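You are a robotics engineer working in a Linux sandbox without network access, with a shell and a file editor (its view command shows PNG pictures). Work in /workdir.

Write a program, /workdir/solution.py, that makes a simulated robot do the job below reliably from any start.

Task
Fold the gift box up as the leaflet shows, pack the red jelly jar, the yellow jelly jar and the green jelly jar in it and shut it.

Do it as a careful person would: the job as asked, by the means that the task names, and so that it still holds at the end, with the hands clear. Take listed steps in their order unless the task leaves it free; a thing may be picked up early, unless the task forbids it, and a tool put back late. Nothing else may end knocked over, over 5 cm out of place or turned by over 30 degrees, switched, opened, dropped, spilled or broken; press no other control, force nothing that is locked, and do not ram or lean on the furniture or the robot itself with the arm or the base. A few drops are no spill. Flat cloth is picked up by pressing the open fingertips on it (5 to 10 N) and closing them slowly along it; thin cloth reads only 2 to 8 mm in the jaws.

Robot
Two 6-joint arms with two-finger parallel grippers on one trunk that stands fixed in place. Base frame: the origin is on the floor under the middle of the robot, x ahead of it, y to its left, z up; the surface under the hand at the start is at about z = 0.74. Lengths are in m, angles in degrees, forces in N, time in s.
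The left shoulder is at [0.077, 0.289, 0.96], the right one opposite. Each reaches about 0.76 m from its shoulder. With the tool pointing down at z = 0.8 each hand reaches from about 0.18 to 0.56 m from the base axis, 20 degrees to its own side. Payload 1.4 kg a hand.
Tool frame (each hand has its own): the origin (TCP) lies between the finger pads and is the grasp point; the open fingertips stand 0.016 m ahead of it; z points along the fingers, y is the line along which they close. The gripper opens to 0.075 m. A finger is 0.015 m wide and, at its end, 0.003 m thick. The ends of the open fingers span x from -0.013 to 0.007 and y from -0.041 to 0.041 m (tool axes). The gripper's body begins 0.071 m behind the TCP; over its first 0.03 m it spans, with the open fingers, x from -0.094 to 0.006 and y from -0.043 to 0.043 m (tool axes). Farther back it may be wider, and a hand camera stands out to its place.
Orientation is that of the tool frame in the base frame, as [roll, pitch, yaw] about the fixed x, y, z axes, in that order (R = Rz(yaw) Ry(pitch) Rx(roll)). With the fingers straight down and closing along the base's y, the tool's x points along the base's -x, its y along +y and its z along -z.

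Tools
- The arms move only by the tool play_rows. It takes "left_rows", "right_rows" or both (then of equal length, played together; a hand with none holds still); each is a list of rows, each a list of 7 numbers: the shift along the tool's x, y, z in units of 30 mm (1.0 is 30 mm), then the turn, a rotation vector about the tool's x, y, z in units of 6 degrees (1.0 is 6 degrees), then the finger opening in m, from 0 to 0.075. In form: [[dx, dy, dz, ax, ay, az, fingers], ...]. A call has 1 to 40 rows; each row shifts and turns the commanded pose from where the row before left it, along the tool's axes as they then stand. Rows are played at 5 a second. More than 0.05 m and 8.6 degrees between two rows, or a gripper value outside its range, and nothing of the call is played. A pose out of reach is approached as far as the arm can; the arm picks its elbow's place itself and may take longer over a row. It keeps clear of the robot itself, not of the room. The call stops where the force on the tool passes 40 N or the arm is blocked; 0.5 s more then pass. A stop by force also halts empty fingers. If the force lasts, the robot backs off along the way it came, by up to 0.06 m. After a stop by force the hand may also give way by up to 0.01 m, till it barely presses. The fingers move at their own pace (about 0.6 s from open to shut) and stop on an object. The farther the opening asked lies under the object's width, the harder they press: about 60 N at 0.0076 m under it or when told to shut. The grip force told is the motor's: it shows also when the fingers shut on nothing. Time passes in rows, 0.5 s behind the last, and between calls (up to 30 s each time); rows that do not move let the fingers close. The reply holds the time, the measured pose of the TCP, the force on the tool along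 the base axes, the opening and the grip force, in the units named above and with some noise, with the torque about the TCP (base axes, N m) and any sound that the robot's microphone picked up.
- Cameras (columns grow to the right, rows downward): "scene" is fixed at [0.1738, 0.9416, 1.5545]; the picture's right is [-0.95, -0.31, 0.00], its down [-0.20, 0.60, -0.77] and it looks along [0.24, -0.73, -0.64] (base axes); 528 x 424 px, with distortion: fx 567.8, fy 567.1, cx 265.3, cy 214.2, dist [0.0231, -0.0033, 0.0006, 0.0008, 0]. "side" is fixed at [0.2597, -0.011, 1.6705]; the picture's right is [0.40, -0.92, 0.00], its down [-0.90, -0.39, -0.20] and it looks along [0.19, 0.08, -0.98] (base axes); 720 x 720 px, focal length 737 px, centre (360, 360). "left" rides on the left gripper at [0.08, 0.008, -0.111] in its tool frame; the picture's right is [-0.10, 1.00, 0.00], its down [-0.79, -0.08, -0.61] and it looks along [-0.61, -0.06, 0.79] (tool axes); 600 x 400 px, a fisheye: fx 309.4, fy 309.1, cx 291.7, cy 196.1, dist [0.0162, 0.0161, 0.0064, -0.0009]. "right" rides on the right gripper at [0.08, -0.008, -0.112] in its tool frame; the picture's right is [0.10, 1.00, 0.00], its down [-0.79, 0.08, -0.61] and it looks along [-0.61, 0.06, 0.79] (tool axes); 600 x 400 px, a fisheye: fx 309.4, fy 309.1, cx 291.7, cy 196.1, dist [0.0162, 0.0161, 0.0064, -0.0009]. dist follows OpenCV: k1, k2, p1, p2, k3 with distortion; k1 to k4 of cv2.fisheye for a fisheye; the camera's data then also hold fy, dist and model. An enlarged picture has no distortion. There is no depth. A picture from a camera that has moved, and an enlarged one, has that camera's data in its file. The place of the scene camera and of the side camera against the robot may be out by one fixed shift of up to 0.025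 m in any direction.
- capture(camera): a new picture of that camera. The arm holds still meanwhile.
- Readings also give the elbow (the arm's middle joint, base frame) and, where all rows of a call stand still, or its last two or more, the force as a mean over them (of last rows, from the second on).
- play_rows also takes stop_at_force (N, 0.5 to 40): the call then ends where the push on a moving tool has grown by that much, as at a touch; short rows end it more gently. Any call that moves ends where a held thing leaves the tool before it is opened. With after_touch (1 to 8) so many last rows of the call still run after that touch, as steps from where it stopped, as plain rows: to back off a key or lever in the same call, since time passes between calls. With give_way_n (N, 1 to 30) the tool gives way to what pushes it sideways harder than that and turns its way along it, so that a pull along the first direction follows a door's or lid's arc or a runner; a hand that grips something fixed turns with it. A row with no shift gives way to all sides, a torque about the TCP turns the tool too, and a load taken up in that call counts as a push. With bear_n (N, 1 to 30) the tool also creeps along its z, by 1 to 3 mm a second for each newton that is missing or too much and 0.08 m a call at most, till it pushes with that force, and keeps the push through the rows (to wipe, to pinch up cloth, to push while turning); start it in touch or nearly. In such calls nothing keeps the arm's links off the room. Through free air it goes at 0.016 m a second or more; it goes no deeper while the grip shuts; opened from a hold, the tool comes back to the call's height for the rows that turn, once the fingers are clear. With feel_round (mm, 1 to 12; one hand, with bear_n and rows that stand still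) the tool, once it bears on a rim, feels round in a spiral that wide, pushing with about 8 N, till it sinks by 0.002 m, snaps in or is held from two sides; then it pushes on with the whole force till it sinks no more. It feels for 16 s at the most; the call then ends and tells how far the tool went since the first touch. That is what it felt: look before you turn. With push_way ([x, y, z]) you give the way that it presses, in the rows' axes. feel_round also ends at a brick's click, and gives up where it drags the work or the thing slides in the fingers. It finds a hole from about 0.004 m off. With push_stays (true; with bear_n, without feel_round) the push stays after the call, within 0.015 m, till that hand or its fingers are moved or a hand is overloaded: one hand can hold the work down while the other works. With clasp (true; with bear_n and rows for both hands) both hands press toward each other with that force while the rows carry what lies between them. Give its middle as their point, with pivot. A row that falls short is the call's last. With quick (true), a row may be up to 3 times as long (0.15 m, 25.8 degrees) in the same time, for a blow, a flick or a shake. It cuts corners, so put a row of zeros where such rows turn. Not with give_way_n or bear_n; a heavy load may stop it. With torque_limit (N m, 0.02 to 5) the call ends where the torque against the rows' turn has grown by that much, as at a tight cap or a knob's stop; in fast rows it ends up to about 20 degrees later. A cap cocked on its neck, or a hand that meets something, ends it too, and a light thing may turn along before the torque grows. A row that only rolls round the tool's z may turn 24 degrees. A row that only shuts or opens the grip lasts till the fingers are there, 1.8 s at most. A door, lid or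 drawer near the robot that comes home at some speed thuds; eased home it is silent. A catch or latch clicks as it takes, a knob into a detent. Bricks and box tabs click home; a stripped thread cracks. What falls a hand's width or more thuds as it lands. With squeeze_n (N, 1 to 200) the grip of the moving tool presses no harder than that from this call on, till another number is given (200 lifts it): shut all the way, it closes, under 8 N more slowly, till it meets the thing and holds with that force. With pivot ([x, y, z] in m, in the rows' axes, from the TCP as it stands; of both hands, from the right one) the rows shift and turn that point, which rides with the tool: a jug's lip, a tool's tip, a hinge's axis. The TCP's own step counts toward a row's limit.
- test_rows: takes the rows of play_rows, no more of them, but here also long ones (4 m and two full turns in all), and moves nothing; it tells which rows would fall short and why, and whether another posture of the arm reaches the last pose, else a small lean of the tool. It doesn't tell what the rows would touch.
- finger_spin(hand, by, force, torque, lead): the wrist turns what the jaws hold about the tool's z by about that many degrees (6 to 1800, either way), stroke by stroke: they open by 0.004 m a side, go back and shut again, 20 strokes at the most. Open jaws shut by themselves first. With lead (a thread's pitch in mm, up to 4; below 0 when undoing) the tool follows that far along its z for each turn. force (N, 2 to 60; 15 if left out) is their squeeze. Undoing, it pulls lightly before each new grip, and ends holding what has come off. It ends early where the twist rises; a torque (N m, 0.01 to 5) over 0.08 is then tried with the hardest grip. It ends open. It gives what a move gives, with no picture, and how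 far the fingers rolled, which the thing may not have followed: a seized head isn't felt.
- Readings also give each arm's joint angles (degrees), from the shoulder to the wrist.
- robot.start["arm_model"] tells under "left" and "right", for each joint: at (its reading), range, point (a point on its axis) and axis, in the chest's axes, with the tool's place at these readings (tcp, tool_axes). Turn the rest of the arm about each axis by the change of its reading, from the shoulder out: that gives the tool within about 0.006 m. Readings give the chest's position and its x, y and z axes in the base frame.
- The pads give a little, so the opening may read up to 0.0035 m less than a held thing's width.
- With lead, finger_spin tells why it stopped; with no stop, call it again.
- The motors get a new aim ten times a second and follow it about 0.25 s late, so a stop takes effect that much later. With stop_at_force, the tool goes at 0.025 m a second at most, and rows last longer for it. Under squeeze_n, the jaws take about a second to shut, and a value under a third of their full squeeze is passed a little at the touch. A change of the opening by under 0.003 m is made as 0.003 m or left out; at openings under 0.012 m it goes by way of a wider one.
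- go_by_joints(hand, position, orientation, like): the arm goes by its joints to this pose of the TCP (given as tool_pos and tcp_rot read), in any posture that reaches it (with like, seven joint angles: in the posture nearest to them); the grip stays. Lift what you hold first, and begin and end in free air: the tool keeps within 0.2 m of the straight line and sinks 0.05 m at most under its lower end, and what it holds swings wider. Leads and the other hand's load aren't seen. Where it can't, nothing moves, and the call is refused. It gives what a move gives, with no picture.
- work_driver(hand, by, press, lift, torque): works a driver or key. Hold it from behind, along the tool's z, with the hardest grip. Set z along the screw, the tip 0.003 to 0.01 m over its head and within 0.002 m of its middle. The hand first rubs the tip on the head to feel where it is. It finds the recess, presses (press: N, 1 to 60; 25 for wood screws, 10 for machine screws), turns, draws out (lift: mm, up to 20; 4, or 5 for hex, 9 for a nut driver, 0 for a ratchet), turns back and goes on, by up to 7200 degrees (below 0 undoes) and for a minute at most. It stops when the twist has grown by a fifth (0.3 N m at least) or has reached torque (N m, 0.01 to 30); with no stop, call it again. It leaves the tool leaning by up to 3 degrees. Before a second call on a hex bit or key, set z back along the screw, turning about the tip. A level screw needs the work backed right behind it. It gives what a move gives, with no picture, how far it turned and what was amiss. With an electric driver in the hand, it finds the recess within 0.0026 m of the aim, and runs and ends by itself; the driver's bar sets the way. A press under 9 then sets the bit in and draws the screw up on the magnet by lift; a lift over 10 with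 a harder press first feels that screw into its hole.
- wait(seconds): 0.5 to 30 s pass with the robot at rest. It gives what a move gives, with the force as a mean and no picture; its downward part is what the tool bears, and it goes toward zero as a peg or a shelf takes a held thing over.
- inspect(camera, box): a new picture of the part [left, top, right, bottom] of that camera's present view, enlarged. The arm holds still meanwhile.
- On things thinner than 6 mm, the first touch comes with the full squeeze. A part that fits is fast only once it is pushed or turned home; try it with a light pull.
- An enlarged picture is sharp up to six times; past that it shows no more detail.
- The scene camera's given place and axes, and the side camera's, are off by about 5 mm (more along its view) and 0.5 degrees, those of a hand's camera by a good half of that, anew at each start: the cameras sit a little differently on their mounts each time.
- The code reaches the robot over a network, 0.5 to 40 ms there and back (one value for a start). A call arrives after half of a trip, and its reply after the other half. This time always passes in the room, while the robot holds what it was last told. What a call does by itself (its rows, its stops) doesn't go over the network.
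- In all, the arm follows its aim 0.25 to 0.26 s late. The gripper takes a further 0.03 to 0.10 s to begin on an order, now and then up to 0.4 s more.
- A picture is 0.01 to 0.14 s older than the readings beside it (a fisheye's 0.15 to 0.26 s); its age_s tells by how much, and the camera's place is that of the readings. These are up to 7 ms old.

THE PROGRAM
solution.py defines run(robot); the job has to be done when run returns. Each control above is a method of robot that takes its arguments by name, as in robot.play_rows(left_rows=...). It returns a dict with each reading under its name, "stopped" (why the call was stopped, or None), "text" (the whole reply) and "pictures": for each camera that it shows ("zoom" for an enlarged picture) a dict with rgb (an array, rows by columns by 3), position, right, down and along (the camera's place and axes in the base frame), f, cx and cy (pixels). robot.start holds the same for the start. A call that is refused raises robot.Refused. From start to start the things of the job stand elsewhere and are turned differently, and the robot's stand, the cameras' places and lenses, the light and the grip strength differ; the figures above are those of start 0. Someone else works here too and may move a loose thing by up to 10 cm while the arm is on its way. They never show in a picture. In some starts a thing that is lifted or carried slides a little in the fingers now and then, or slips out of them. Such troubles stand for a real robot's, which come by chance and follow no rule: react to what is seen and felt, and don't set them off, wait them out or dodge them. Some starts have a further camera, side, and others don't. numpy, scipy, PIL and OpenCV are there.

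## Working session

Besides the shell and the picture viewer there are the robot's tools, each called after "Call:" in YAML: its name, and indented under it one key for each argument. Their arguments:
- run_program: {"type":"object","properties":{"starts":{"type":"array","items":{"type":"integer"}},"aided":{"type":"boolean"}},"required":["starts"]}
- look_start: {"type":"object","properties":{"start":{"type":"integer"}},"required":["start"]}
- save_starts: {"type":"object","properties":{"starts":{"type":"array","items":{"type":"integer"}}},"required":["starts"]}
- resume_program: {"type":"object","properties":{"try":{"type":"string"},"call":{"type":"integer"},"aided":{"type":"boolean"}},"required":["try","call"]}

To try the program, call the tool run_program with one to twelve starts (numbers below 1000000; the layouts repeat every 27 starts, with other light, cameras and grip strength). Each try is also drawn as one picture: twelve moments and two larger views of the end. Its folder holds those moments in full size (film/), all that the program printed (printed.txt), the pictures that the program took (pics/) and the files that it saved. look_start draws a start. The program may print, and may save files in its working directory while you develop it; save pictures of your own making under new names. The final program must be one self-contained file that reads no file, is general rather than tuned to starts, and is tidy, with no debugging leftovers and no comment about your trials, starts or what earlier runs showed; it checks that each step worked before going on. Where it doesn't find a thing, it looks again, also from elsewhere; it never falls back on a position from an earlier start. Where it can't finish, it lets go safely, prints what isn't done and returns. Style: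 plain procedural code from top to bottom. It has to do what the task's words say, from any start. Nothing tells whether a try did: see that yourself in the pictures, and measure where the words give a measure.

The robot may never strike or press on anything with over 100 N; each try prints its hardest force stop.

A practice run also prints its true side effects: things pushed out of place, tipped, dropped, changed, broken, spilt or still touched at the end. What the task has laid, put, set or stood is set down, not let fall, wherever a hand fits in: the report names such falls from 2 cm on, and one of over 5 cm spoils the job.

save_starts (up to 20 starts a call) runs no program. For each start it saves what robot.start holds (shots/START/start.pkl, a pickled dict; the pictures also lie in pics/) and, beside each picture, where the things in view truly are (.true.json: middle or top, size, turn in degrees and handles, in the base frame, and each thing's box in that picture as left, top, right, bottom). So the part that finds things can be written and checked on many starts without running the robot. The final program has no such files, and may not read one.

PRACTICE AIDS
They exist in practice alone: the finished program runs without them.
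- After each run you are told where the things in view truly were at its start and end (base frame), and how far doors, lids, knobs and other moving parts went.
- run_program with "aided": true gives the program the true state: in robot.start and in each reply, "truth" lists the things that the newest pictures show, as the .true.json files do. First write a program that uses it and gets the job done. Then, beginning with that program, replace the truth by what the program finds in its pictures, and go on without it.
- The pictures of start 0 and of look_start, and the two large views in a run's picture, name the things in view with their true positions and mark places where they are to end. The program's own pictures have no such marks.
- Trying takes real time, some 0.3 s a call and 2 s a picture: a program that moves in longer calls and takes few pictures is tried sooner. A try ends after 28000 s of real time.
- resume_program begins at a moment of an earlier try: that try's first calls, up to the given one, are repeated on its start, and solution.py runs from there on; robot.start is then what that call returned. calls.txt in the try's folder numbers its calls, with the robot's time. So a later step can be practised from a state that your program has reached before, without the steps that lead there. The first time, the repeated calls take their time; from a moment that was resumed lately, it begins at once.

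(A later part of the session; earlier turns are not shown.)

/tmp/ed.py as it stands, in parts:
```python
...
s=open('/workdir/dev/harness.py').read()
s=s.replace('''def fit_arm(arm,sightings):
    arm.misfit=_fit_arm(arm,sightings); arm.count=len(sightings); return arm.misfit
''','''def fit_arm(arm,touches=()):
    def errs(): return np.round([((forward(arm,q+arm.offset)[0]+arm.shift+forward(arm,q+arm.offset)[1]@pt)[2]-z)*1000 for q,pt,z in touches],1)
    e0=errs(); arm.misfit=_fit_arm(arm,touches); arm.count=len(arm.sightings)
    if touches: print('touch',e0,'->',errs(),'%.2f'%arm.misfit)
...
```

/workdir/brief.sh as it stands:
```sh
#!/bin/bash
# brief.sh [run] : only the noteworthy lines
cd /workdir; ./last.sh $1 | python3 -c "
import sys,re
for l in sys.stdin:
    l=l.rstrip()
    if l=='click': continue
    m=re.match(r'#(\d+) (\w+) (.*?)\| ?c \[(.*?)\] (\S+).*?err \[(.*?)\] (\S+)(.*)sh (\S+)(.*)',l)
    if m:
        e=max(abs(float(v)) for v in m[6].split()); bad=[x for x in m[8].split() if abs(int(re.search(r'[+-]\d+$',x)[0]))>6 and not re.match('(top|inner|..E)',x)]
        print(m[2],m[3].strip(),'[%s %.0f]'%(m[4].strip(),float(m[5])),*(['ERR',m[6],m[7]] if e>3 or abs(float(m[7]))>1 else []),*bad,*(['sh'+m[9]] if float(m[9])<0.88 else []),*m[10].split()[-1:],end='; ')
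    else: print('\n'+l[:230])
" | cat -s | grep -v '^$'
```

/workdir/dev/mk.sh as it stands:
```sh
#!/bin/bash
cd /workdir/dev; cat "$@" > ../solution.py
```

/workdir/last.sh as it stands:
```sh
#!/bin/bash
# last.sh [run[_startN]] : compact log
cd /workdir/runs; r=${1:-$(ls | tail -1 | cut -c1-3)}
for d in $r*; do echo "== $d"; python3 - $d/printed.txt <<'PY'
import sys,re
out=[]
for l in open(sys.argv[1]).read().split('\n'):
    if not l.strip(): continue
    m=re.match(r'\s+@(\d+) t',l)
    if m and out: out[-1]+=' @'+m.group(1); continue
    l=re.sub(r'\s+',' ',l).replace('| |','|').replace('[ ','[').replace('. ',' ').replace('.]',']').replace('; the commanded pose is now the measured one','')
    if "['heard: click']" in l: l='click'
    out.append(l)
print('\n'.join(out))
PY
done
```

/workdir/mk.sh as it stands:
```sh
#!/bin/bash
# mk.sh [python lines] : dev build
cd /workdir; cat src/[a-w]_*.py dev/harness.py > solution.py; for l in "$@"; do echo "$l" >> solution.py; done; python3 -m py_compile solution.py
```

Call:
run_program:
  starts: [3]

```text
start 3: the program ran to its end; ended at 636 s after 335 calls; force stops 0; side effects: none; picture: runs/088_start3/film.png
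truly, at the start (base frame, m): gift box middle [0.362, 0.104, 0.741], turned -14.0 degrees; red jelly jar middle [0.741, -0.065, 0.761], turned 86.0 degrees; gift box inside top [0.363, 0.108, 0.742], turned -14.0 degrees; yellow jelly jar middle [0.594, 0.031, 0.761], turned 106.0 degrees; green jelly jar middle [0.42, -0.099, 0.761], turned -164.0 degrees; gift box front wall middle [0.342, 0.027, 0.741], turned to -0.0 degrees (shut 90.0, open 0.0); gift box right front ear middle [0.449, 0.001, 0.741], turned to -0.0 degrees (shut 90.0, open 0.0); gift box left front ear middle [0.235, 0.056, 0.741], turned to -0.0 degrees (shut 90.0, open 0.0); gift box left outer wall middle [0.245, 0.134, 0.741], turned to 0.0 degrees (shut 90.0, open 0.0); gift box left back ear middle [0.274, 0.208, 0.741], turned to -0.0 degrees (shut 90.0, open 0.0); gift box left wall top middle [0.215, 0.142, 0.741], turned to -0.0 degrees (shut 90.0, open 0.0); gift box back wall middle [0.381, 0.182, 0.741], turned to 0.0 degrees (shut 90.0, open 0.0); gift box left inner wall middle [0.185, 0.149, 0.741], turned to -0.0 degrees (shut 90.0, open 0.0); gift box left lid wing middle [0.3, 0.285, 0.741], turned to -0.0 degrees (shut 90.0, open 0.0); gift box lid middle [0.401, 0.258, 0.741], turned to -0.0 degrees (shut 90.0, open 0.0); gift box right outer wall middle [0.478, 0.075, 0.741], turned to 0.0 degrees (shut 90.0, open 0.0)
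truly, at the end (base frame, m): gift box middle [0.419, 0.046, 0.741], turned -6.0 degrees; red jelly jar middle [0.61, -0.108, 0.761], turned 85.0 degrees; gift box inside top [0.42, 0.05, 0.742], turned -6.0 degrees; yellow jelly jar middle [0.588, -0.18, 0.761], turned 88.0 degrees; green jelly jar middle [0.524, -0.179, 0.761], turned -178.0 degrees; gift box left lid wing middle [0.322, 0.116, 0.85], turned to 0.2 degrees (shut 90.0, open 0.0); gift box tuck flap middle [0.425, 0.103, 0.923], turned to 20.0 degrees (shut 90.0, open 0.0); gift box lid middle [0.425, 0.106, 0.849], turned to -0.0 degrees (shut 90.0, open 0.0); gift box left back ear middle [0.315, 0.111, 0.768], turned to -0.8 degrees (shut 90.0, open 0.0); gift box back wall middle [0.425, 0.099, 0.77], turned to 85.4 degrees (shut 90.0, open 0.0); gift box left inner wall middle [0.238, 0.065, 0.741], turned to 0.0 degrees (shut 90.0, open 0.0); gift box right lid wing middle [0.529, 0.095, 0.85], turned to 0.3 degrees (shut 90.0, open 0.0); gift box left wall top middle [0.269, 0.062, 0.741], turned to 0.1 degrees (shut 90.0, open 0.0); gift box left outer wall middle [0.3, 0.058, 0.741], turned to 0.0 degrees (shut 90.0, open 0.0); gift box left front ear middle [0.309, -0.005, 0.77], turned to -43.4 degrees (shut 90.0, open 0.0)
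truly, parts that move: gift box front wall turns from 90 (shut) to 0 (open) degrees: -0 at the start, -0 to 162.7 on the way, 97.6 at the end; gift box right front ear turns from 90 (shut) to 0 (open) degrees: -0 at the start, -76.1 to 0.2 on the way, -43.4 at the end; gift box left front ear turns from 90 (shut) to 0 (open) degrees: -0 at the start, -76.1 to 0.3 on the way, -43.4 at the end; gift box left outer wall turns from 90 (shut) to 0 (open) degrees: 0 at the start, 0 to 0.6 on the way, 0 at the end; gift box left back ear turns from 90 (shut) to 0 (open) degrees: -0 at the start, -11 to 0.3 on the way, -0.8 at the end; gift box left wall top turns from 90 (shut) to 0 (open) degrees: -0 at the start, -0 to 0.1 on the way, 0.1 at the end; gift box back wall turns from 90 (shut) to 0 (open) degrees: 0 at the start, -0.1 to 146 on the way, 85.4 at the end; gift box left inner wall turns from 90 (shut) to 0 (open) degrees: -0 at the start, -0 to 0.1 on the way, 0 at the end
Not done: the front wall does not stand.
```

View /workdir/runs/088_start3/film.png

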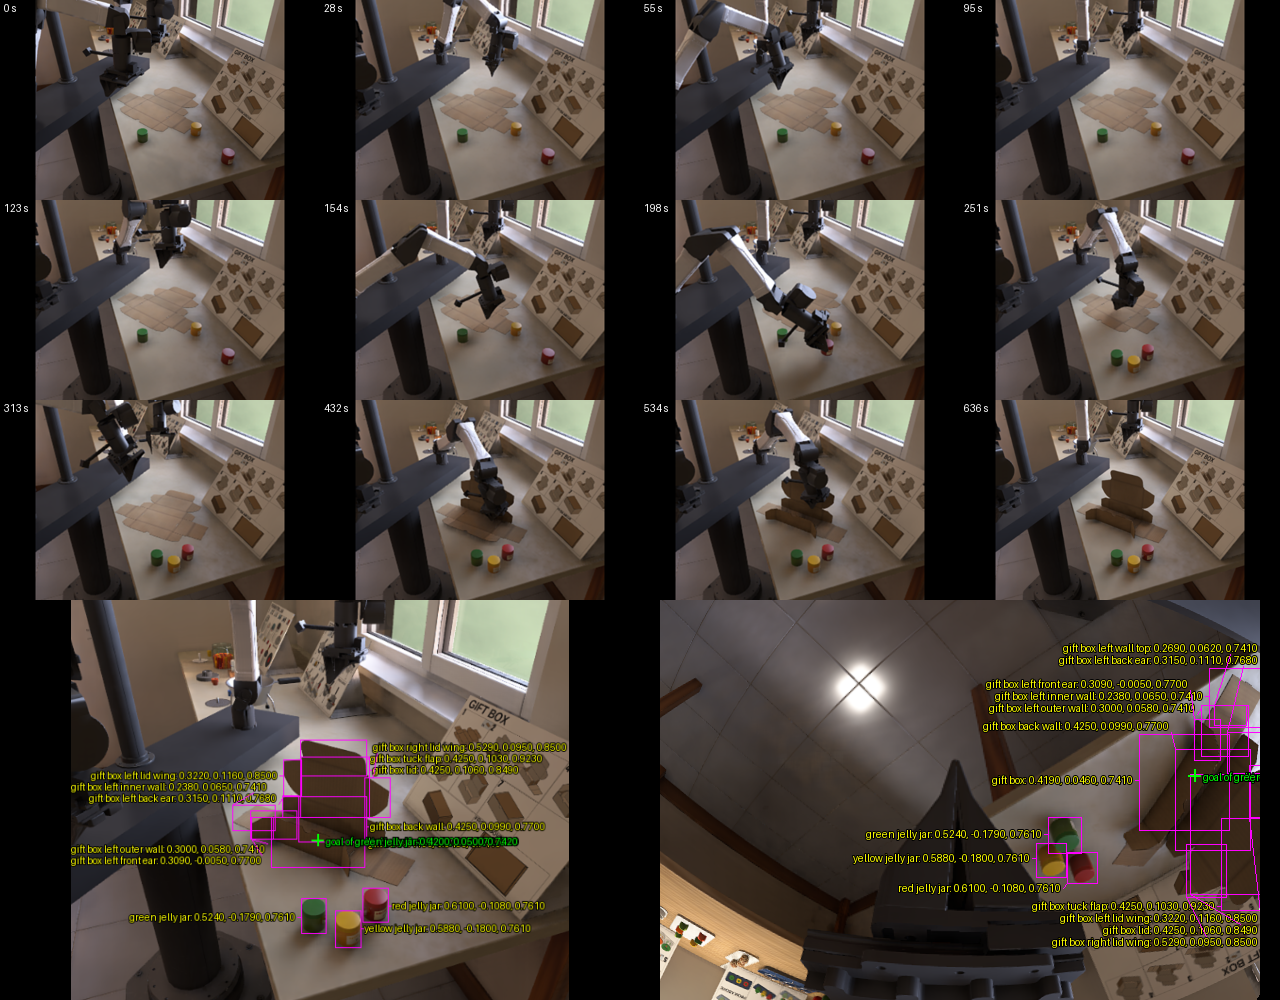

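```bash
cd /workdir && ls runs/088_start3 runs/088_start3/film; ls runs/088_start3/pics | grep png | tail -14 | tr '\n' ' '; tail -5 runs/088_start3/calls.txt | cut -c1-200; grep -n capture runs/088_start3/calls.txt | tail -14 | cut -c1-60
```

```text
runs/088_start3:
calls.txt
film
film.png
pics
printed.txt
solution.py

runs/088_start3/film:
00_0s.png
01_28s.png
02_55s.png
03_95s.png
04_123s.png
05_154s.png
06_198s.png
07_251s.png
08_313s.png
09_432s.png
10_534s.png
11_636s.png
241_left.png 242_right.png 255_left.png 256_right.png 283_left.png 284_right.png 307_left.png 308_right.png 331_left.png 332_right.png 355_left.png 356_right.png 379_left.png 380_right.png 331 631.4 s play_rows
332 631.4 s capture
333 631.5 s capture
334 634.1 s play_rows
335 635.8 s play_rows
206:206 337.9 s capture
207:207 337.9 s capture
219:219 363.4 s capture
220:220 363.5 s capture
244:244 417.6 s capture
245:245 417.6 s capture
266:266 470.2 s capture
267:267 470.3 s capture
288:288 524.0 s capture
289:289 524.1 s capture
310:310 577.6 s capture
311:311 577.6 s capture
332:332 631.4 s capture
333:333 631.5 s capture
```

```bash
cd /workdir && ./mk.sh && python3 -c "
import cv2,numpy as np
ims=[cv2.imread('runs/088_start3/pics/%s.png'%n) for n in ('307_left','308_right','283_left','284_right')]
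cv2.imwrite('/tmp/s.jpg',np.vstack([np.hstack(ims[2:]),np.hstack(ims[:2])]))"
```

```text
(no output)
```

View /tmp/s.jpg

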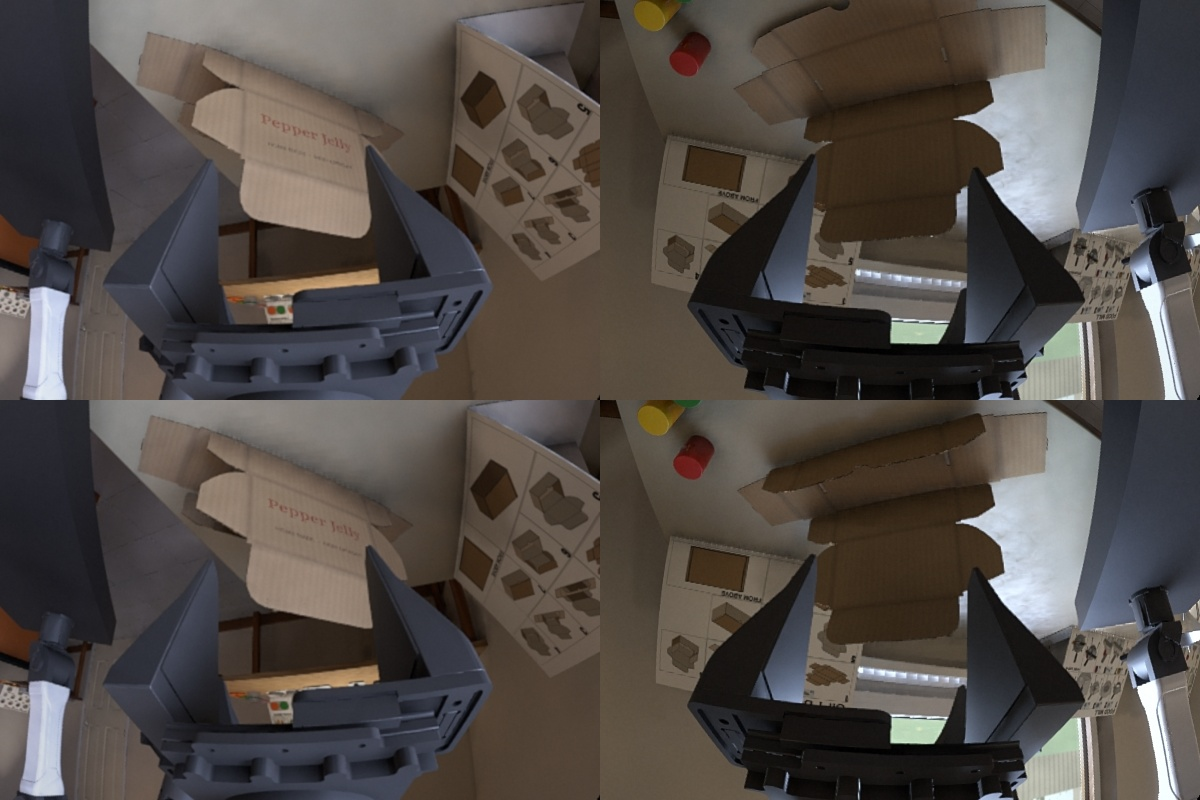

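Call:
run_program:
  starts: [3,17,22,2,9]
  aided: true

```text
start 3: the program ran to its end; ended at 761 s after 402 calls; force stops 0; side effects: none; picture: runs/089_start3/film.png
truly, at the start (base frame, m): gift box middle [0.362, 0.104, 0.741], turned -14.0 degrees; red jelly jar middle [0.741, -0.065, 0.761], turned 86.0 degrees; gift box inside top [0.363, 0.108, 0.742], turned -14.0 degrees; yellow jelly jar middle [0.594, 0.031, 0.761], turned 106.0 degrees; green jelly jar middle [0.42, -0.099, 0.761], turned -164.0 degrees; gift box front wall middle [0.342, 0.027, 0.741], turned to -0.0 degrees (shut 90.0, open 0.0); gift box right front ear middle [0.449, 0.001, 0.741], turned to -0.0 degrees (shut 90.0, open 0.0); gift box left front ear middle [0.235, 0.056, 0.741], turned to -0.0 degrees (shut 90.0, open 0.0); gift box left outer wall middle [0.245, 0.134, 0.741], turned to 0.0 degrees (shut 90.0, open 0.0); gift box left back ear middle [0.274, 0.208, 0.741], turned to -0.0 degrees (shut 90.0, open 0.0); gift box left wall top middle [0.215, 0.142, 0.741], turned to -0.0 degrees (shut 90.0, open 0.0); gift box back wall middle [0.381, 0.182, 0.741], turned to 0.0 degrees (shut 90.0, open 0.0); gift box left inner wall middle [0.185, 0.149, 0.741], turned to -0.0 degrees (shut 90.0, open 0.0); gift box left lid wing middle [0.3, 0.285, 0.741], turned to -0.0 degrees (shut 90.0, open 0.0); gift box lid middle [0.401, 0.258, 0.741], turned to -0.0 degrees (shut 90.0, open 0.0); gift box right outer wall middle [0.478, 0.075, 0.741], turned to 0.0 degrees (shut 90.0, open 0.0)
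truly, at the end (base frame, m): gift box middle [0.439, 0.043, 0.741], turned -91.0 degrees; red jelly jar middle [0.61, -0.11, 0.761], turned 85.0 degrees; gift box inside top [0.443, 0.043, 0.742], turned -91.0 degrees; yellow jelly jar middle [0.589, -0.181, 0.761], turned 88.0 degrees; green jelly jar middle [0.524, -0.181, 0.761], turned -178.0 degrees; gift box left inner wall middle [0.443, 0.225, 0.741], turned to -0.0 degrees (shut 90.0, open 0.0); gift box left front ear middle [0.375, 0.149, 0.768], turned to -42.8 degrees (shut 90.0, open 0.0); gift box left wall top middle [0.442, 0.194, 0.741], turned to 0.0 degrees (shut 90.0, open 0.0); gift box left outer wall middle [0.441, 0.163, 0.741], turned to 0.2 degrees (shut 90.0, open 0.0); gift box right inner wall middle [0.435, -0.139, 0.741], turned to -0.0 degrees (shut 90.0, open 0.0); gift box left lid wing middle [0.529, 0.145, 0.844], turned to 0.3 degrees (shut 90.0, open 0.0); gift box left back ear middle [0.502, 0.152, 0.767], turned to -0.7 degrees (shut 90.0, open 0.0); gift box right wall top middle [0.435, -0.108, 0.741], turned to 0.0 degrees (shut 90.0, open 0.0); gift box right front ear middle [0.37, -0.06, 0.768], turned to -43.1 degrees (shut 90.0, open 0.0); gift box right outer wall middle [0.436, -0.077, 0.741], turned to 0.1 degrees (shut 90.0, open 0.0); gift box right lid wing middle [0.524, -0.063, 0.844], turned to 0.2 degrees (shut 90.0, open 0.0)
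truly, parts that move: gift box front wall turns from 90 (shut) to 0 (open) degrees: -0 at the start, -0 to 162.4 on the way, 90 at the end; gift box right front ear turns from 90 (shut) to 0 (open) degrees: -0 at the start, -75.4 to 0.2 on the way, -43.1 at the end; gift box left front ear turns from 90 (shut) to 0 (open) degrees: -0 at the start, -75.4 to 0.2 on the way, -42.8 at the end; gift box left outer wall turns from 90 (shut) to 0 (open) degrees: 0 at the start, 0 to 0.5 on the way, 0.2 at the end; gift box left back ear turns from 90 (shut) to 0 (open) degrees: -0 at the start, -10.5 to 0.4 on the way, -0.7 at the end; gift box left wall top turns from 90 (shut) to 0 (open) degrees: -0 at the start, -0 to 0.1 on the way, 0 at the end; gift box back wall turns from 90 (shut) to 0 (open) degrees: 0 at the start, -0.2 to 145.7 on the way, 70.3 at the end; gift box left inner wall turns from 90 (shut) to 0 (open) degrees: -0 at the start, -0 to -0 on the way, -0 at the end
ld_ears  | c [430.  36.] -91.3 |  | err [2.7 0.7] 0.1 frE++53 sh 0.92 
      @383 t724
#25 fold_ears  | c [432.  35.] -91.5 |  | err [2.1 1.1] 0.1 frE++53 sh 0.92 
      @401 t760
NOT DONE: the right ears are not folded in ['run', 'close_sides', 'until']
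fr=92 bk=70 lid=-0 tuck=14 frE+=-43 bkE+=86 wing+=0 outer+=0 top+=0 inner+=-0 frE-=-43 bkE-=-1 wing-=0 outer-=0 top-=0 inner-=0
cpu 38 real 546

start 17: the program ran to its end; ended at 705 s after 367 calls; force stops 0; side effects: none; picture: runs/089_start17/film.png
truly, at the start (base frame, m): gift box middle [0.32, 0.116, 0.741], turned -20.0 degrees; red jelly jar middle [0.433, -0.132, 0.761], turned -116.0 degrees; gift box inside top [0.322, 0.12, 0.742], turned -20.0 degrees; yellow jelly jar middle [0.653, -0.187, 0.761], turned 47.0 degrees; green jelly jar middle [0.645, 0.108, 0.761], turned -11.0 degrees; gift box back wall middle [0.347, 0.192, 0.741], turned to 0.0 degrees (shut 90.0, open 0.0); gift box front wall middle [0.294, 0.041, 0.741], turned to -0.0 degrees (shut 90.0, open 0.0); gift box left outer wall middle [0.207, 0.157, 0.741], turned to 0.0 degrees (shut 90.0, open 0.0); gift box left back ear middle [0.242, 0.227, 0.741], turned to -0.0 degrees (shut 90.0, open 0.0); gift box left front ear middle [0.19, 0.08, 0.741], turned to -0.0 degrees (shut 90.0, open 0.0); gift box left wall top middle [0.178, 0.167, 0.741], turned to -0.0 degrees (shut 90.0, open 0.0); gift box right outer wall middle [0.433, 0.076, 0.741], turned to 0.0 degrees (shut 90.0, open 0.0); gift box lid middle [0.374, 0.266, 0.741], turned to -0.0 degrees (shut 90.0, open 0.0); gift box right back ear middle [0.451, 0.153, 0.741], turned to -0.0 degrees (shut 90.0, open 0.0); gift box right front ear middle [0.398, 0.005, 0.741], turned to -0.0 degrees (shut 90.0, open 0.0); gift box left inner wall middle [0.149, 0.177, 0.741], turned to -0.0 degrees (shut 90.0, open 0.0)
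truly, at the end (base frame, m): gift box middle [0.424, 0.034, 0.741], turned -3.0 degrees; red jelly jar middle [0.517, -0.184, 0.761], turned -126.0 degrees; gift box inside top [0.424, 0.038, 0.742], turned -3.0 degrees; yellow jelly jar middle [0.653, -0.187, 0.761], turned 47.0 degrees; green jelly jar middle [0.594, -0.12, 0.761], turned -36.0 degrees; gift box left lid wing middle [0.324, 0.103, 0.849], turned to 0.3 degrees (shut 90.0, open 0.0); gift box tuck flap middle [0.428, 0.096, 0.923], turned to 21.4 degrees (shut 90.0, open 0.0); gift box lid middle [0.428, 0.097, 0.848], turned to 0.2 degrees (shut 90.0, open 0.0); gift box left back ear middle [0.317, 0.095, 0.768], turned to -0.9 degrees (shut 90.0, open 0.0); gift box back wall middle [0.427, 0.088, 0.77], turned to 83.6 degrees (shut 90.0, open 0.0); cross bar middle [-0.057, 0.493, 0.748], turned 45.0 degrees; gift box right lid wing middle [0.532, 0.091, 0.849], turned to 0.3 degrees (shut 90.0, open 0.0); gift box left front ear middle [0.316, -0.022, 0.77], turned to -43.2 degrees (shut 90.0, open 0.0); gift box left inner wall middle [0.242, 0.045, 0.741], turned to -0.0 degrees (shut 90.0, open 0.0); gift box left wall top middle [0.273, 0.043, 0.741], turned to -0.0 degrees (shut 90.0, open 0.0); gift box left outer wall middle [0.304, 0.041, 0.741], turned to 0.0 degrees (shut 90.0, open 0.0)
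truly, parts that move: gift box back wall turns from 90 (shut) to 0 (open) degrees: 0 at the start, -0.2 to 144.2 on the way, 83.6 at the end; gift box front wall turns from 90 (shut) to 0 (open) degrees: -0 at the start, -0 to 162.6 on the way, 97.5 at the end; gift box left outer wall turns from 90 (shut) to 0 (open) degrees: 0 at the start, 0 to 0.2 on the way, 0 at the end; gift box left back ear turns from 90 (shut) to 0 (open) degrees: -0 at the start, -7.3 to 0.2 on the way, -0.9 at the end; gift box left front ear turns from 90 (shut) to 0 (open) degrees: -0 at the start, -75.7 to 0.2 on the way, -43.2 at the end; gift box left wall top turns from 90 (shut) to 0 (open) degrees: -0 at the start, -0 to -0 on the way, -0 at the end; gift box right outer wall turns from 90 (shut) to 0 (open) degrees: 0 at the start, 0 to 0.1 on the way, 0 at the end; gift box lid turns from 90 (shut) to 0 (open) degrees: -0 at the start, -0.3 to 10.3 on the way, 0.2 at the end
39 lid+3 tuck-4 frE++42 frE-+41 sh 0.78 10s
      @343 t642
#24 raise_front  | c [423.  35.] -3.5 |  | err [1.6 1. ] 0.2 fr-38 lid+3 tuck-3 frE++55 frE-+42 sh 0.81 10s
      @366 t704
NOT DONE: the front wall does not stand ['run', 'raise_walls', 'until']
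fr=98 bk=84 lid=0 tuck=21 frE+=-43 bkE+=0 wing+=0 outer+=0 top+=0 inner+=-0 frE-=-43 bkE-=-1 wing-=0 outer-=0 top-=-0 inner-=0
cpu 59 real 484

start 22: the program ran to its end; ended at 1134 s after 600 calls; force stops 0; side effects: none; picture: runs/089_start22/film.png
truly, at the start (base frame, m): gift box middle [0.447, 0.056, 0.741], turned -126.0 degrees; red jelly jar middle [0.582, -0.149, 0.763], turned -95.0 degrees; gift box inside top [0.45, 0.053, 0.742], turned -126.0 degrees; yellow jelly jar middle [0.348, -0.142, 0.763], turned -157.0 degrees; green jelly jar middle [0.623, -0.027, 0.763], turned -88.0 degrees; gift box right inner wall middle [0.34, -0.091, 0.741], turned to -0.0 degrees (shut 90.0, open 0.0); gift box right wall top middle [0.358, -0.067, 0.741], turned to -0.1 degrees (shut 90.0, open 0.0); gift box right outer wall middle [0.376, -0.041, 0.741], turned to 0.0 degrees (shut 90.0, open 0.0); gift box right front ear middle [0.319, 0.012, 0.741], turned to -0.0 degrees (shut 90.0, open 0.0); gift box right back ear middle [0.445, -0.08, 0.741], turned to 0.0 degrees (shut 90.0, open 0.0); gift box front wall middle [0.383, 0.102, 0.741], turned to -0.0 degrees (shut 90.0, open 0.0); gift box right lid wing middle [0.515, -0.123, 0.741], turned to 0.0 degrees (shut 90.0, open 0.0); gift box back wall middle [0.512, 0.008, 0.741], turned to 0.0 degrees (shut 90.0, open 0.0); gift box left front ear middle [0.449, 0.191, 0.741], turned to -0.0 degrees (shut 90.0, open 0.0); gift box lid middle [0.576, -0.038, 0.741], turned to -0.0 degrees (shut 90.0, open 0.0); gift box left outer wall middle [0.518, 0.153, 0.741], turned to -0.0 degrees (shut 90.0, open 0.0)
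truly, at the end (base frame, m): gift box middle [0.397, 0.04, 0.741], turned -88.0 degrees; red jelly jar middle [0.395, 0.086, 0.763], turned -8.0 degrees; gift box inside top [0.401, 0.041, 0.742], turned -88.0 degrees; yellow jelly jar middle [0.396, 0.039, 0.763], turned -82.0 degrees; green jelly jar middle [0.399, -0.009, 0.763], turned -46.0 degrees; gift box left wall top middle [0.394, 0.129, 0.799], turned to 90.3 degrees (shut 90.0, open 0.0); gift box left front ear middle [0.365, 0.128, 0.769], turned to 89.4 degrees (shut 90.0, open 0.0); gift box left outer wall middle [0.394, 0.131, 0.77], turned to 89.5 degrees (shut 90.0, open 0.0); gift box left inner wall middle [0.395, 0.126, 0.771], turned to 89.0 degrees (shut 90.0, open 0.0); gift box left lid wing middle [0.394, 0.12, 0.776], turned to 98.8 degrees (shut 90.0, open 0.0); gift box left back ear middle [0.423, 0.13, 0.768], turned to 89.5 degrees (shut 90.0, open 0.0); gift box right wall top middle [0.399, -0.048, 0.799], turned to 90.1 degrees (shut 90.0, open 0.0); gift box right front ear middle [0.37, -0.049, 0.769], turned to 89.4 degrees (shut 90.0, open 0.0); gift box right outer wall middle [0.399, -0.051, 0.77], turned to 89.5 degrees (shut 90.0, open 0.0); gift box lid middle [0.397, 0.04, 0.797], turned to 91.1 degrees (shut 90.0, open 0.0); gift box front wall middle [0.345, 0.039, 0.77], turned to 89.1 degrees (shut 90.0, open 0.0)
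truly, parts that move: gift box right inner wall turns from 90 (shut) to 0 (open) degrees: -0 at the start, -0 to 101.5 on the way, 89.2 at the end; gift box right wall top turns from 90 (shut) to 0 (open) degrees: -0.1 at the start, -0.1 to 100.6 on the way, 90.1 at the end; gift box right outer wall turns from 90 (shut) to 0 (open) degrees: 0 at the start, -0.1 to 90 on the way, 89.5 at the end; gift box right front ear turns from 90 (shut) to 0 (open) degrees: -0 at the start, -22.2 to 166.7 on the way, 89.4 at the end; gift box right back ear turns from 90 (shut) to 0 (open) degrees: 0 at the start, -13 to 159.1 on the way, 89.5 at the end; gift box front wall turns from 90 (shut) to 0 (open) degrees: -0 at the start, -0 to 147.2 on the way, 89.1 at the end; gift box right lid wing turns from 90 (shut) to 0 (open) degrees: 0 at the start, -12.4 to 172 on the way, 99.1 at the end; gift box back wall turns from 90 (shut) to 0 (open) degrees: 0 at the start, -0.4 to 147 on the way, 91.3 at the end
'stopped in row 2 (right hand): the held thing left the tool; the commanded pose is now the measured one']
#46 shut_lid lid=91 | c [405.  38.] -88.8 | tuck=83 | err [-2.  -0.5] -0.3 lid+4 top++4 top-+5 sh 1.00 
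      @598 t1133
      @599 t1134
DONE
fr=90 bk=91 lid=91 tuck=44 frE+=89 bkE+=89 wing+=99 outer+=90 top+=90 inner+=89 frE-=89 bkE-=90 wing-=99 outer-=90 top-=90 inner-=89
cpu 41 real 848

start 2: the program ran to its end; ended at 1060 s after 563 calls; force stops 1, the hardest at 40 N; side effects: none; picture: runs/089_start2/film.png
truly, at the start (base frame, m): gift box middle [0.489, 0.045, 0.741], turned 70.0 degrees; red jelly jar middle [0.46, -0.271, 0.761], turned -155.0 degrees; gift box inside top [0.485, 0.046, 0.742], turned 70.0 degrees; yellow jelly jar middle [0.662, -0.293, 0.761], turned 63.0 degrees; green jelly jar middle [0.675, -0.205, 0.761], turned 89.0 degrees; gift box lid middle [0.339, 0.099, 0.741], turned to -0.0 degrees (shut 90.0, open 0.0); gift box left lid wing middle [0.303, 0.002, 0.741], turned to -0.0 degrees (shut 90.0, open 0.0); gift box tuck flap middle [0.268, 0.125, 0.741], turned to 0.0 degrees (shut 90.0, open 0.0); gift box back wall middle [0.413, 0.072, 0.741], turned to -0.0 degrees (shut 90.0, open 0.0); gift box left back ear middle [0.377, -0.033, 0.741], turned to -0.0 degrees (shut 90.0, open 0.0); gift box left inner wall middle [0.426, -0.126, 0.741], turned to -0.0 degrees (shut 90.0, open 0.0); gift box right lid wing middle [0.374, 0.197, 0.741], turned to -0.0 degrees (shut 90.0, open 0.0); gift box left wall top middle [0.437, -0.098, 0.741], turned to -0.0 degrees (shut 90.0, open 0.0); gift box right back ear middle [0.453, 0.175, 0.741], turned to -0.0 degrees (shut 90.0, open 0.0); gift box left outer wall middle [0.448, -0.068, 0.741], turned to 0.0 degrees (shut 90.0, open 0.0); gift box left front ear middle [0.524, -0.086, 0.741], turned to 0.0 degrees (shut 90.0, open 0.0)
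truly, at the end (base frame, m): gift box middle [0.398, 0.038, 0.741], turned -89.0 degrees; gift box inside top [0.402, 0.038, 0.742], turned -89.0 degrees; yellow jelly jar middle [0.397, 0.039, 0.763], turned 153.0 degrees; green jelly jar middle [0.398, -0.006, 0.763], turned 156.0 degrees; gift box left wall top middle [0.397, 0.127, 0.799], turned to 88.0 degrees (shut 90.0, open 0.0); gift box left front ear middle [0.368, 0.126, 0.769], turned to 89.4 degrees (shut 90.0, open 0.0); gift box left outer wall middle [0.397, 0.129, 0.77], turned to 89.5 degrees (shut 90.0, open 0.0); gift box left inner wall middle [0.397, 0.124, 0.771], turned to 91.3 degrees (shut 90.0, open 0.0); gift box left lid wing middle [0.397, 0.117, 0.776], turned to 98.8 degrees (shut 90.0, open 0.0); gift box left back ear middle [0.425, 0.127, 0.768], turned to 89.5 degrees (shut 90.0, open 0.0); gift box right wall top middle [0.4, -0.051, 0.799], turned to 87.8 degrees (shut 90.0, open 0.0); gift box right front ear middle [0.371, -0.051, 0.769], turned to 89.4 degrees (shut 90.0, open 0.0); cross bar middle [0.458, 0.689, 0.748], turned 0.0 degrees; gift box right outer wall middle [0.4, -0.053, 0.77], turned to 89.5 degrees (shut 90.0, open 0.0); gift box lid middle [0.398, 0.038, 0.797], turned to 91.1 degrees (shut 90.0, open 0.0); gift box front wall middle [0.347, 0.037, 0.77], turned to 89.1 degrees (shut 90.0, open 0.0)
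truly, parts that move: gift box lid turns from 90 (shut) to 0 (open) degrees: -0 at the start, -44.6 to 91.1 on the way, 91.1 at the end; gift box left lid wing turns from 90 (shut) to 0 (open) degrees: -0 at the start, -7.8 to 172 on the way, 98.8 at the end; gift box tuck flap turns from 90 (shut) to 0 (open) degrees: 0 at the start, 0 to 114.1 on the way, 88.5 at the end; gift box back wall turns from 90 (shut) to 0 (open) degrees: -0 at the start, -0.3 to 144.9 on the way, 91.3 at the end; gift box left back ear turns from 90 (shut) to 0 (open) degrees: -0 at the start, -10.3 to 164.4 on the way, 89.5 at the end; gift box left inner wall turns from 90 (shut) to 0 (open) degrees: -0 at the start, -0 to 107.1 on the way, 91.3 at the end; gift box right lid wing turns from 90 (shut) to 0 (open) degrees: -0 at the start, -14.4 to 172 on the way, 99.1 at the end; gift box left wall top turns from 90 (shut) to 0 (open) degrees: -0 at the start, -0 to 92.3 on the way, 88 at the end
w 5 (right hand): the held thing left the tool; the commanded pose is now the measured one']
#38 shut_lid lid=91 | c [399.  41.] -89.2 | tuck=87 | err [ 0.9 -0.5] -0.1 lid+4 frE+-4 bkE+-3 top++7 top-+6 sh 1.00 
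      @561 t1058
      @562 t1059
DONE
fr=90 bk=89 lid=91 tuck=46 frE+=89 bkE+=90 wing+=99 outer+=90 top+=88 inner+=92 frE-=89 bkE-=89 wing-=99 outer-=90 top-=88 inner-=91
cpu 40 real 807

start 9: the program ran to its end; ended at 706 s after 403 calls; force stops 0; side effects: none; picture: runs/089_start9/film.png
truly, at the start (base frame, m): gift box middle [0.379, 0.145, 0.741], turned -155.0 degrees; red jelly jar middle [0.3, -0.249, 0.761], turned 52.0 degrees; gift box inside top [0.38, 0.141, 0.742], turned -155.0 degrees; yellow jelly jar middle [0.554, -0.2, 0.761], turned 36.0 degrees; green jelly jar middle [0.393, -0.223, 0.761], turned 120.0 degrees; gift box right lid wing middle [0.351, -0.044, 0.741], turned to -0.0 degrees (shut 90.0, open 0.0); gift box right wall top middle [0.241, 0.081, 0.741], turned to -0.0 degrees (shut 90.0, open 0.0); gift box right outer wall middle [0.27, 0.095, 0.741], turned to -0.0 degrees (shut 90.0, open 0.0); gift box right inner wall middle [0.213, 0.069, 0.741], turned to -0.0 degrees (shut 90.0, open 0.0); gift box right back ear middle [0.311, 0.027, 0.741], turned to -0.0 degrees (shut 90.0, open 0.0); gift box tuck flap middle [0.477, -0.068, 0.741], turned to 0.0 degrees (shut 90.0, open 0.0); gift box right front ear middle [0.245, 0.17, 0.741], turned to -0.0 degrees (shut 90.0, open 0.0); gift box lid middle [0.445, 0.001, 0.741], turned to -0.0 degrees (shut 90.0, open 0.0); gift box back wall middle [0.412, 0.072, 0.741], turned to -0.0 degrees (shut 90.0, open 0.0); gift box front wall middle [0.345, 0.217, 0.741], turned to -0.0 degrees (shut 90.0, open 0.0); gift box left back ear middle [0.512, 0.12, 0.741], turned to -0.0 degrees (shut 90.0, open 0.0)
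truly, at the end (base frame, m): gift box middle [0.369, 0.057, 0.741], turned -86.0 degrees; red jelly jar middle [0.583, -0.114, 0.761], turned 15.0 degrees; gift box inside top [0.373, 0.057, 0.742], turned -86.0 degrees; yellow jelly jar middle [0.575, -0.183, 0.761], turned 38.0 degrees; green jelly jar middle [0.508, -0.188, 0.761], turned 122.0 degrees; gift box left inner wall middle [0.356, 0.239, 0.742], turned to -0.0 degrees (shut 90.0, open 0.0); gift box left lid wing middle [0.421, 0.165, 0.85], turned to 0.7 degrees (shut 90.0, open 0.0); gift box left front ear middle [0.308, 0.164, 0.768], turned to -0.5 degrees (shut 90.0, open 0.0); gift box left wall top middle [0.358, 0.208, 0.741], turned to 0.3 degrees (shut 90.0, open 0.0); gift box left outer wall middle [0.36, 0.177, 0.741], turned to 0.4 degrees (shut 90.0, open 0.0); gift box left back ear middle [0.414, 0.171, 0.768], turned to -0.5 degrees (shut 90.0, open 0.0); gift box tuck flap middle [0.43, 0.062, 0.924], turned to 13.3 degrees (shut 90.0, open 0.0); gift box right inner wall middle [0.383, -0.124, 0.743], turned to 1.2 degrees (shut 90.0, open 0.0); cross bar middle [0.358, 0.689, 0.748], turned 0.0 degrees; gift box lid middle [0.429, 0.062, 0.849], turned to -0.1 degrees (shut 90.0, open 0.0); gift box right wall top middle [0.38, -0.094, 0.741], turned to 1.2 degrees (shut 90.0, open 0.0)
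truly, parts that move: gift box right lid wing turns from 90 (shut) to 0 (open) degrees: -0 at the start, -1.4 to 0.3 on the way, -1.4 at the end; gift box right wall top turns from 90 (shut) to 0 (open) degrees: -0 at the start, -0 to 4.8 on the way, 1.2 at the end; gift box right outer wall turns from 90 (shut) to 0 (open) degrees: -0 at the start, -7.3 to 0.7 on the way, 0.3 at the end; gift box right inner wall turns from 90 (shut) to 0 (open) degrees: -0 at the start, -0.1 to 1.4 on the way, 1.2 at the end; gift box right back ear turns from 90 (shut) to 0 (open) degrees: -0 at the start, -13.5 to 27.4 on the way, 9.6 at the end; gift box tuck flap turns from 90 (shut) to 0 (open) degrees: 0 at the start, 0 to 19.6 on the way, 13.3 at the end; gift box right front ear turns from 90 (shut) to 0 (open) degrees: -0 at the start, -13 to 157.2 on the way, 79.5 at the end; gift box lid turns from 90 (shut) to 0 (open) degrees: -0 at the start, -0.8 to 9.4 on the way, -0.1 at the end
 | c [390.  49.] -86.9 |  | err [-0.5  0.3] 0.1 tuck+4 sh 0.98 
      @384 t668
#26 fold_ears bkE+=10 | c [377.  56.] -85.9 |  | err [-0.4  0.3] 0.3 tuck+4 sh 0.98 
      @402 t705
NOT DONE: the right ears are not folded in ['run', 'close_sides', 'until']
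fr=86 bk=87 lid=-0 tuck=13 frE+=80 bkE+=10 wing+=-1 outer+=1 top+=1 inner+=1 frE-=-0 bkE-=-0 wing-=1 outer-=0 top-=0 inner-=-0
cpu 27 real 513
```

```bash
cd /workdir && ./brief.sh 089 | cut -c1-1500
```

```text
== 089_start17
left True [0.2 -0.2 0.5 1.9 1.3 -1.4] [8 15 -5] [-2 2 -4] 14 0.91 [0.85 0.87 0.89 0.9 ]
right True [0.4 0.8 0.2 -2.1 2.3 -2.1] [-9 21 0] [-1 -0 -1] 14 1.20 [0.88 0.89 0.91 0.91]
#1 calibrate_both [319 116] -19.7 sh 0.89
gauge [-1.3 0.4] -0.06 @66
#6 jar green 0.25 seen None true [0.644 0.108 0.761] err None 0
#7 jar green 0.25 seen None true [0.644 0.108 0.761] err None 0
#8 jar green 0.25 seen [0.642 0.098 0.756] true [0.644 0.108 0.761] err [-1.8 -9.6] 0
touch [-1.8 -0.9] -> [-0.5 0.3] 0.92
touch [-5.3 -4.6] -> [-0.8 0.1] 1.22
#10 jar red 0.04 seen [0.432 -0.136 0.76 ] true [0.431 -0.132 0.761] err [0.4 -4.3] 0
lay_out  [331 117 -20] @155; shift_blank  [390 55 -18] @170; turn_blank  [400 53 -3] @187; shift_blank  [419 40 -2] @203; crimp tuck=10 [420 38 -2] @218; crimp tuck=20 [420 38 -2] @233; crimp fr=11 [423 44 -2] @247; 
land right -3.1
raise_back bk=85 [423 32 -3] @273; raise_front fr=86 [423 34 -4] fr-28 @297; raise_front fr=96 frE+=-39 frE-=-39 [423 34 -3] fr-37 sh0.81 @320; raise_front frE+=-42 frE-=-42 [423 34 -3] fr-39 sh0.78 @343; raise_front  [423 35 -4] fr-38 sh0.81 @366; 
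NOT DONE: the front wall does not stand ['run', 'raise_walls', 'until']
fr=98 bk=84 lid=0 tuck=21 frE+=-43 bkE+=0 wing+=0 outer+=0 top+=0 inner+=-0 frE-=-43 bkE-=-1 wing-=0 outer-=0 top-=-0 inner-=0
cpu 59 real 484
== 089_start2
left True [-0.1 0.1 -0.2 -1.7 0.6 -1.2] [5 -4 -4] [-4 -0 1] 14 0.75 [0.97 0.97 0.98 0.98]
right True [-0.2 -0.1 0.2 0.8 0 -2.8] [16 1 -3] [-1 2 -2] 14 0.88 [0.97 0.98 0.98 0.99]
#1 calibrate_both [490 47] 70.1 sh 0.98
gauge [1.3 2.3] -0.03 @66
touch [-3.6 -4.3] -> [-0.3 -0.4] 0.83
touch [-1.6 -1.5] -> [-0.3 0.1] 0.88
lay_out  [503 47 69] @139; shift_blank  [470 64 70] @151; turn_blank  [443 43 24] @166; turn_blank  [424 41 5] @181; turn_blank  [422 41 1] @197; 
 ! 205 raise_walls:1732/prepare_walls:1725/crimp:1134 ['stopped in row 10 (left hand): the force on the tool passed its limit at 40 N (the readings are from after the stop)']
Trying again, as a move was cut short (stopped in row 10 (left hand): the force on the tool passed its limit at 40 N (the readings are from after the stop)).
take_stock tuck=12 [422 44 1] @217; crimp fr=6 [423 47 1] @231; crimp fr=17 [425 53 1] @245; raise_back bk=85 tuck=14 [425 40 1] @270; raise_front fr=88 frE-=-11 [425 40 1] ERR 3.3 1.7 0.2 @294; place_box bk=82 frE+=-11 [424 40 -90] @308; fold_ears bk=73 frE+=88 bkE+=86 [426 41 -90] @331; fold_ears frE-=88 bkE-=86 [427 39 -90] @354; straighten_back bk=86 [427 40 -89] @370; roll_side bkE-=89 outer-=90 top-=88 inner-=91 [430 40 -90] @397; roll_side bk=89 outer+=90 top+=88 inner+=91 [434 41 -89] @425; lean_lid_back lid=-21 tuck=9 [438 41 -89] @441; place_box  [398 39 -90] @455; 
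#29 jar red 0.03 seen [0.397 0.091 0.764] true [0.397 0.084 0.763] err [-0.3 6.3] 0
#30 jar yellow 0.04 seen [0.667 -0.296 0.763] true [0.663 -0.291 0.761] err [3.7 -5.1] 0
#31 jar yellow 0.03 seen [0.398 0.048 0.762] true [0.397 0.04 0.763] err [0.5 8.1] 0
#33 jar green 0.03 seen [0.401 0.009 0.76 ] true [0.398 -0.006 0.763] err [2.8 14.2] 0
pack bkE+=89 [398 39 -90] @503; fold_wing tuck=12 wing+=99 [395 41 -90] @518; fold_wing wing-=99 [395 40 -90] @533; bend_tuck lid=-18 tuck=46 [397 41 -90] @545; 
 ! 548 shut:1767/shut_lid:1629 ['stopped in row 5 (right hand): the held thing left the tool']
shut_lid lid=91 [399 41 -89] @562; 
DONE
fr=90 bk=89 lid=91 tuck=46 frE+=89 bkE+=90 wing+=99 outer+=90 top+=88 inner+=92 frE-=89 bkE-=89 wing-=99 outer-=90 top-=88 inner-=91
cpu 40 real 807
== 089_start22
left True [-0.2 0.1 -0.1 -2.4 -0.5 2.1] [-16 4 -1] [-5 -2 1] 14 0.79 [0.84 0.86 0.88 0.9 ]
right True [-0.4 -0 0.3 -0.8 0.3 1.6] [-11 1 -4] [-1 1 -5] 14 0.82 [0.81 0.82 0.86 0.88]
#1 calibrate_both [455 53] -126.5 sh 0.90
gauge [8.4 -3.1] -0.43 @66
#2 jar red 0.25 seen [0.593 -0.154 0.759] true [0.589 -0.153 0.763] err [4.6 -1 ] 5
#3 jar red 0.25 seen [0.594 -0.154 0.759] true [0.589 -0.153 0.763] err [5.6 -0.5] 5
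#4 jar yellow 0.25 seen [0.354 -0.145 0.762] true [0.355 -0.144 0.763] err [-1 -0.4] 4
#5 jar yellow 0.25 seen [0.355 -0.145 0.76 ] true [0.355 -0.144 0.763] err [0.5 -0.7] 4
#6 jar green 0.25 seen [0.637 -0.026 0.758] true [0.631 -0.031 0.763] err [6.6 5.4] 0
touch [-1.1 -1 ] -> [-0.2 0 ] 0.78
touch [-3.6 -3 ] -> [-0.6 0.1] 0.90
#8 jar red 0.04 seen [0.596 -0.155 0.76 ] true [0.592 -0.155 0.763] err [4.7 0.6] 5
lay_out  [465 53 -128] @128; shift_blank  [407 97 -127] @142; 
#13 jar green 0.25 seen [0.587 0.013 0.76 ] true [0.58 0.008 0.763] err [6.7 5.2] 0
#14 jar yellow 0.04 seen None true [0.353 -0.142 0.761] err None 0
shift_blank  [390 110 -128] @177; 
#19 jar green 0.04 seen [0.564 0.023 0.764] true [0.561 0.018 0.763] err [2.9 5.2] 0
turn_blank  [376 79 -85] @205; turn_blank  [401 48 -34] @222; turn_blank  [428 43 -0] @239; crimp tuck=16 [427 43 -0] @254; 
land left 2.8
crimp fr=2 [428 46 -0] @268; crimp fr=14 [429 53 -1] @282; raise_back bk=87 [429 49 -1] @307; raise_front fr=87 frE-=-9 [429 50 -1] @331; place_box bk=84 frE+=-9 [421 37 -90] @345; fold_ears bk=73 frE+=88 bkE+=83 [423 39 -90] @368; fold_ears bk=71 frE-=88 bkE-=86 [426 38 -90] @391; straighten_back bk=88 [427 38 -90] @407; roll_side fr=89 bkE-=89 outer-=90 top-=90 inner-=89 [431 38 -90] @434; roll_side outer+=90 top+=90 [435 40 -90] @462; lean_lid_back bk=90 lid=-22 tuck=12 inner+=89 [440 40 -89] @478; place_box  [402 36 -89] @492; 
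#37 jar red 0.03 seen [0.399 0.087 0.764] true [0.401 0.082 0.763] err [-1.8 4.3] 0
#41 jar green 0.03 seen [0.404 -0.008 0.761] true [0.405 -0.013 0.763] err [-1.4 5.1] 0
pack bkE+=89 [402 36 -89] @540; fold_wing tuck=16 wing+=99 [401 38 -88] @555; fold_wing tuck=18 wing-=99 [399 37 -89] @570; bend_tuck lid=-16 tuck=44 [404 38 -89] @582; 
 ! 586 shut:1767/shut_lid:1630 ['stopped in row 2 (right hand): the held thing left the tool']
shut_lid lid=91 [405 38 -89] @599; 
DONE
fr=90 bk=91 lid=91 tuck=44 frE+=89 bkE+=89 wing+=99 outer+=90 top+=90 inner+=89 frE-=89 bkE-=90 wing-=99 outer-=90 top-=90 inner-=89
cpu 41 real 848
== 089_start3
left True [-0.4 -0.3 0.2 0.3 -1 6.2] [-4 6 -4] [-3 1 -3] 14 0.76 [0.97 0.97 0.97 0.97]
right True [0.2 0.5 0.3 2.8 2.1 -1.8] [5 8 -8] [0 -2 -3] 13 0.94 [0.58 0.97 0.98 0.98]
#1 calibrate_both [355 97] -14.6 sh 0.97
gauge [-7 -7.6] -0.20 @66
#2 jar red 0.25 seen [0.725 -0.079 0.759] true [0.733 -0.074 0.761] err [-8.4 -5.1] 0
#4 jar yellow 0.25 seen None true [0.587 0.023 0.761] err None 0
#5 jar yellow 0.25 seen [0.578 0.015 0.764] true [0.587 0.023 0.761] err [-8.9 -8.1] 0
touch [-0.1 -0.3] -> [0.1 -0.1] 0.77
touch [-7.8 -7.7] -> [-0.8 -0.1] 1.10
#9 jar red 0.04 seen [0.73 -0.078 0.759] true [0.733 -0.074 0.761] err [-3.4 -3.8] 0
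lay_out  [367 99 -14] @153; shift_blank  [401 47 -13] @167; turn_blank  [408 46 -2] @185; crimp tuck=12 [409 47 -2] @200; crimp fr=12 [411 52 -2] @214; raise_back bk=86 tuck=14 [411 39 -4] @240; raise_front fr=87 frE+=-8 frE-=-8 [411 39 -4] fr-28 @263; raise_front fr=96 frE+=-40 frE-=-40 [410 40 -4] fr-38 @286; raise_front frE+=-43 frE-=-43 [410 40 -4] @310; place_box fr=92 bk=82 [426 35 -90] @324; fold_ears bk=70 bkE+=86 [429 36 -90] @347; fold_ears  [430 36 -91] @365; fold_ears  [430 36 -91] @383; fold_ears  [432 35 -92] @401; 
NOT DONE: the right ears are not folded in ['run', 'close_sides', 'until']
fr=92 bk=70 lid=-0 tuck=14 frE+=-43 bkE+=86 wing+=0 outer+=0 top+=0 inner+=-0 frE-=-43 bkE-=-1 wing-=0 outer-=0 top-=0 inner-=0
cpu 38 real 546
== 089_start9
left True [-0.5 0 0.6 -1.2 -0.8 0.5] [1 14 -2] [1 -1 -7] 14 0.77 [0.97 0.98 0.98 0.98]
right True [-0.7 -0.1 0.1 -2.7 -0.7 0.8] [-13 15 -8] [2 1 -1] 14 1.31 [0.94 0.94 0.95 0.96]
#1 calibrate_both [386 143] -155.3 sh 0.96
gauge [7.7 -1.7] -0.14 @66
#2 jar red 0.25 seen None true [0.307 -0.25 0.761] err None 0
#5 jar yellow 0.25 seen [0.553 -0.204 0.759] true [0.561 -0.202 0.761] err [-8.2 -2.1] 0
#6 jar yellow 0.25 seen [0.552 -0.207 0.76 ] true [0.561 -0.202 0.761] err [-8.8 -4.5] 0
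touch [-2.3 -0.8] -> [-0.8 0.4] 0.79
touch [-7.1 -7.6] -> [-0.8 -0 ] 1.37
#9 jar yellow 0.04 seen [0.558 -0.206 0.759] true [0.561 -0.202 0.761] err [-2.6 -4.1] 0
#11 jar red 0.04 seen [0.304 -0.253 0.758] true [0.307 -0.25 0.761] err [-3.2 -2.8] 0
lay_out  [398 142 -155] @152; turn_blank  [373 115 -105] @168; turn_blank  [379 83 -60] @184; turn_blank  [416 66 -12] @200; shift_blank  [410 40 -12] @214; turn_blank  [414 40 -2] @231; crimp tuck=11 [413 36 -2] @246; crimp fr=14 [415 37 -2] @260; raise_back bk=87 tuck=15 [415 34 -2] @286; raise_front fr=86 [415 35 -2] @311; place_box bk=84 [420 34 -90] @325; fold_ears frE+=81 bkE+=6 [412 38 -89] @348; fold_ears  [400 45 -88] @366; fold_ears bk=87 [390 49 -87] @384; fold_ears bkE+=10 [377 56 -86] @402; 
NOT DONE: the right ears are not folded in ['run', 'close_sides', 'until']
fr=86 bk=87 lid=-0 tuck=13 frE+=80 bkE+=10 wing+=-1 outer+=1 top+=1 inner+=1 frE-=-0 bkE-=-0 wing-=1 outer-=0 top-=0 inner-=-0
cpu 27 real 513
```

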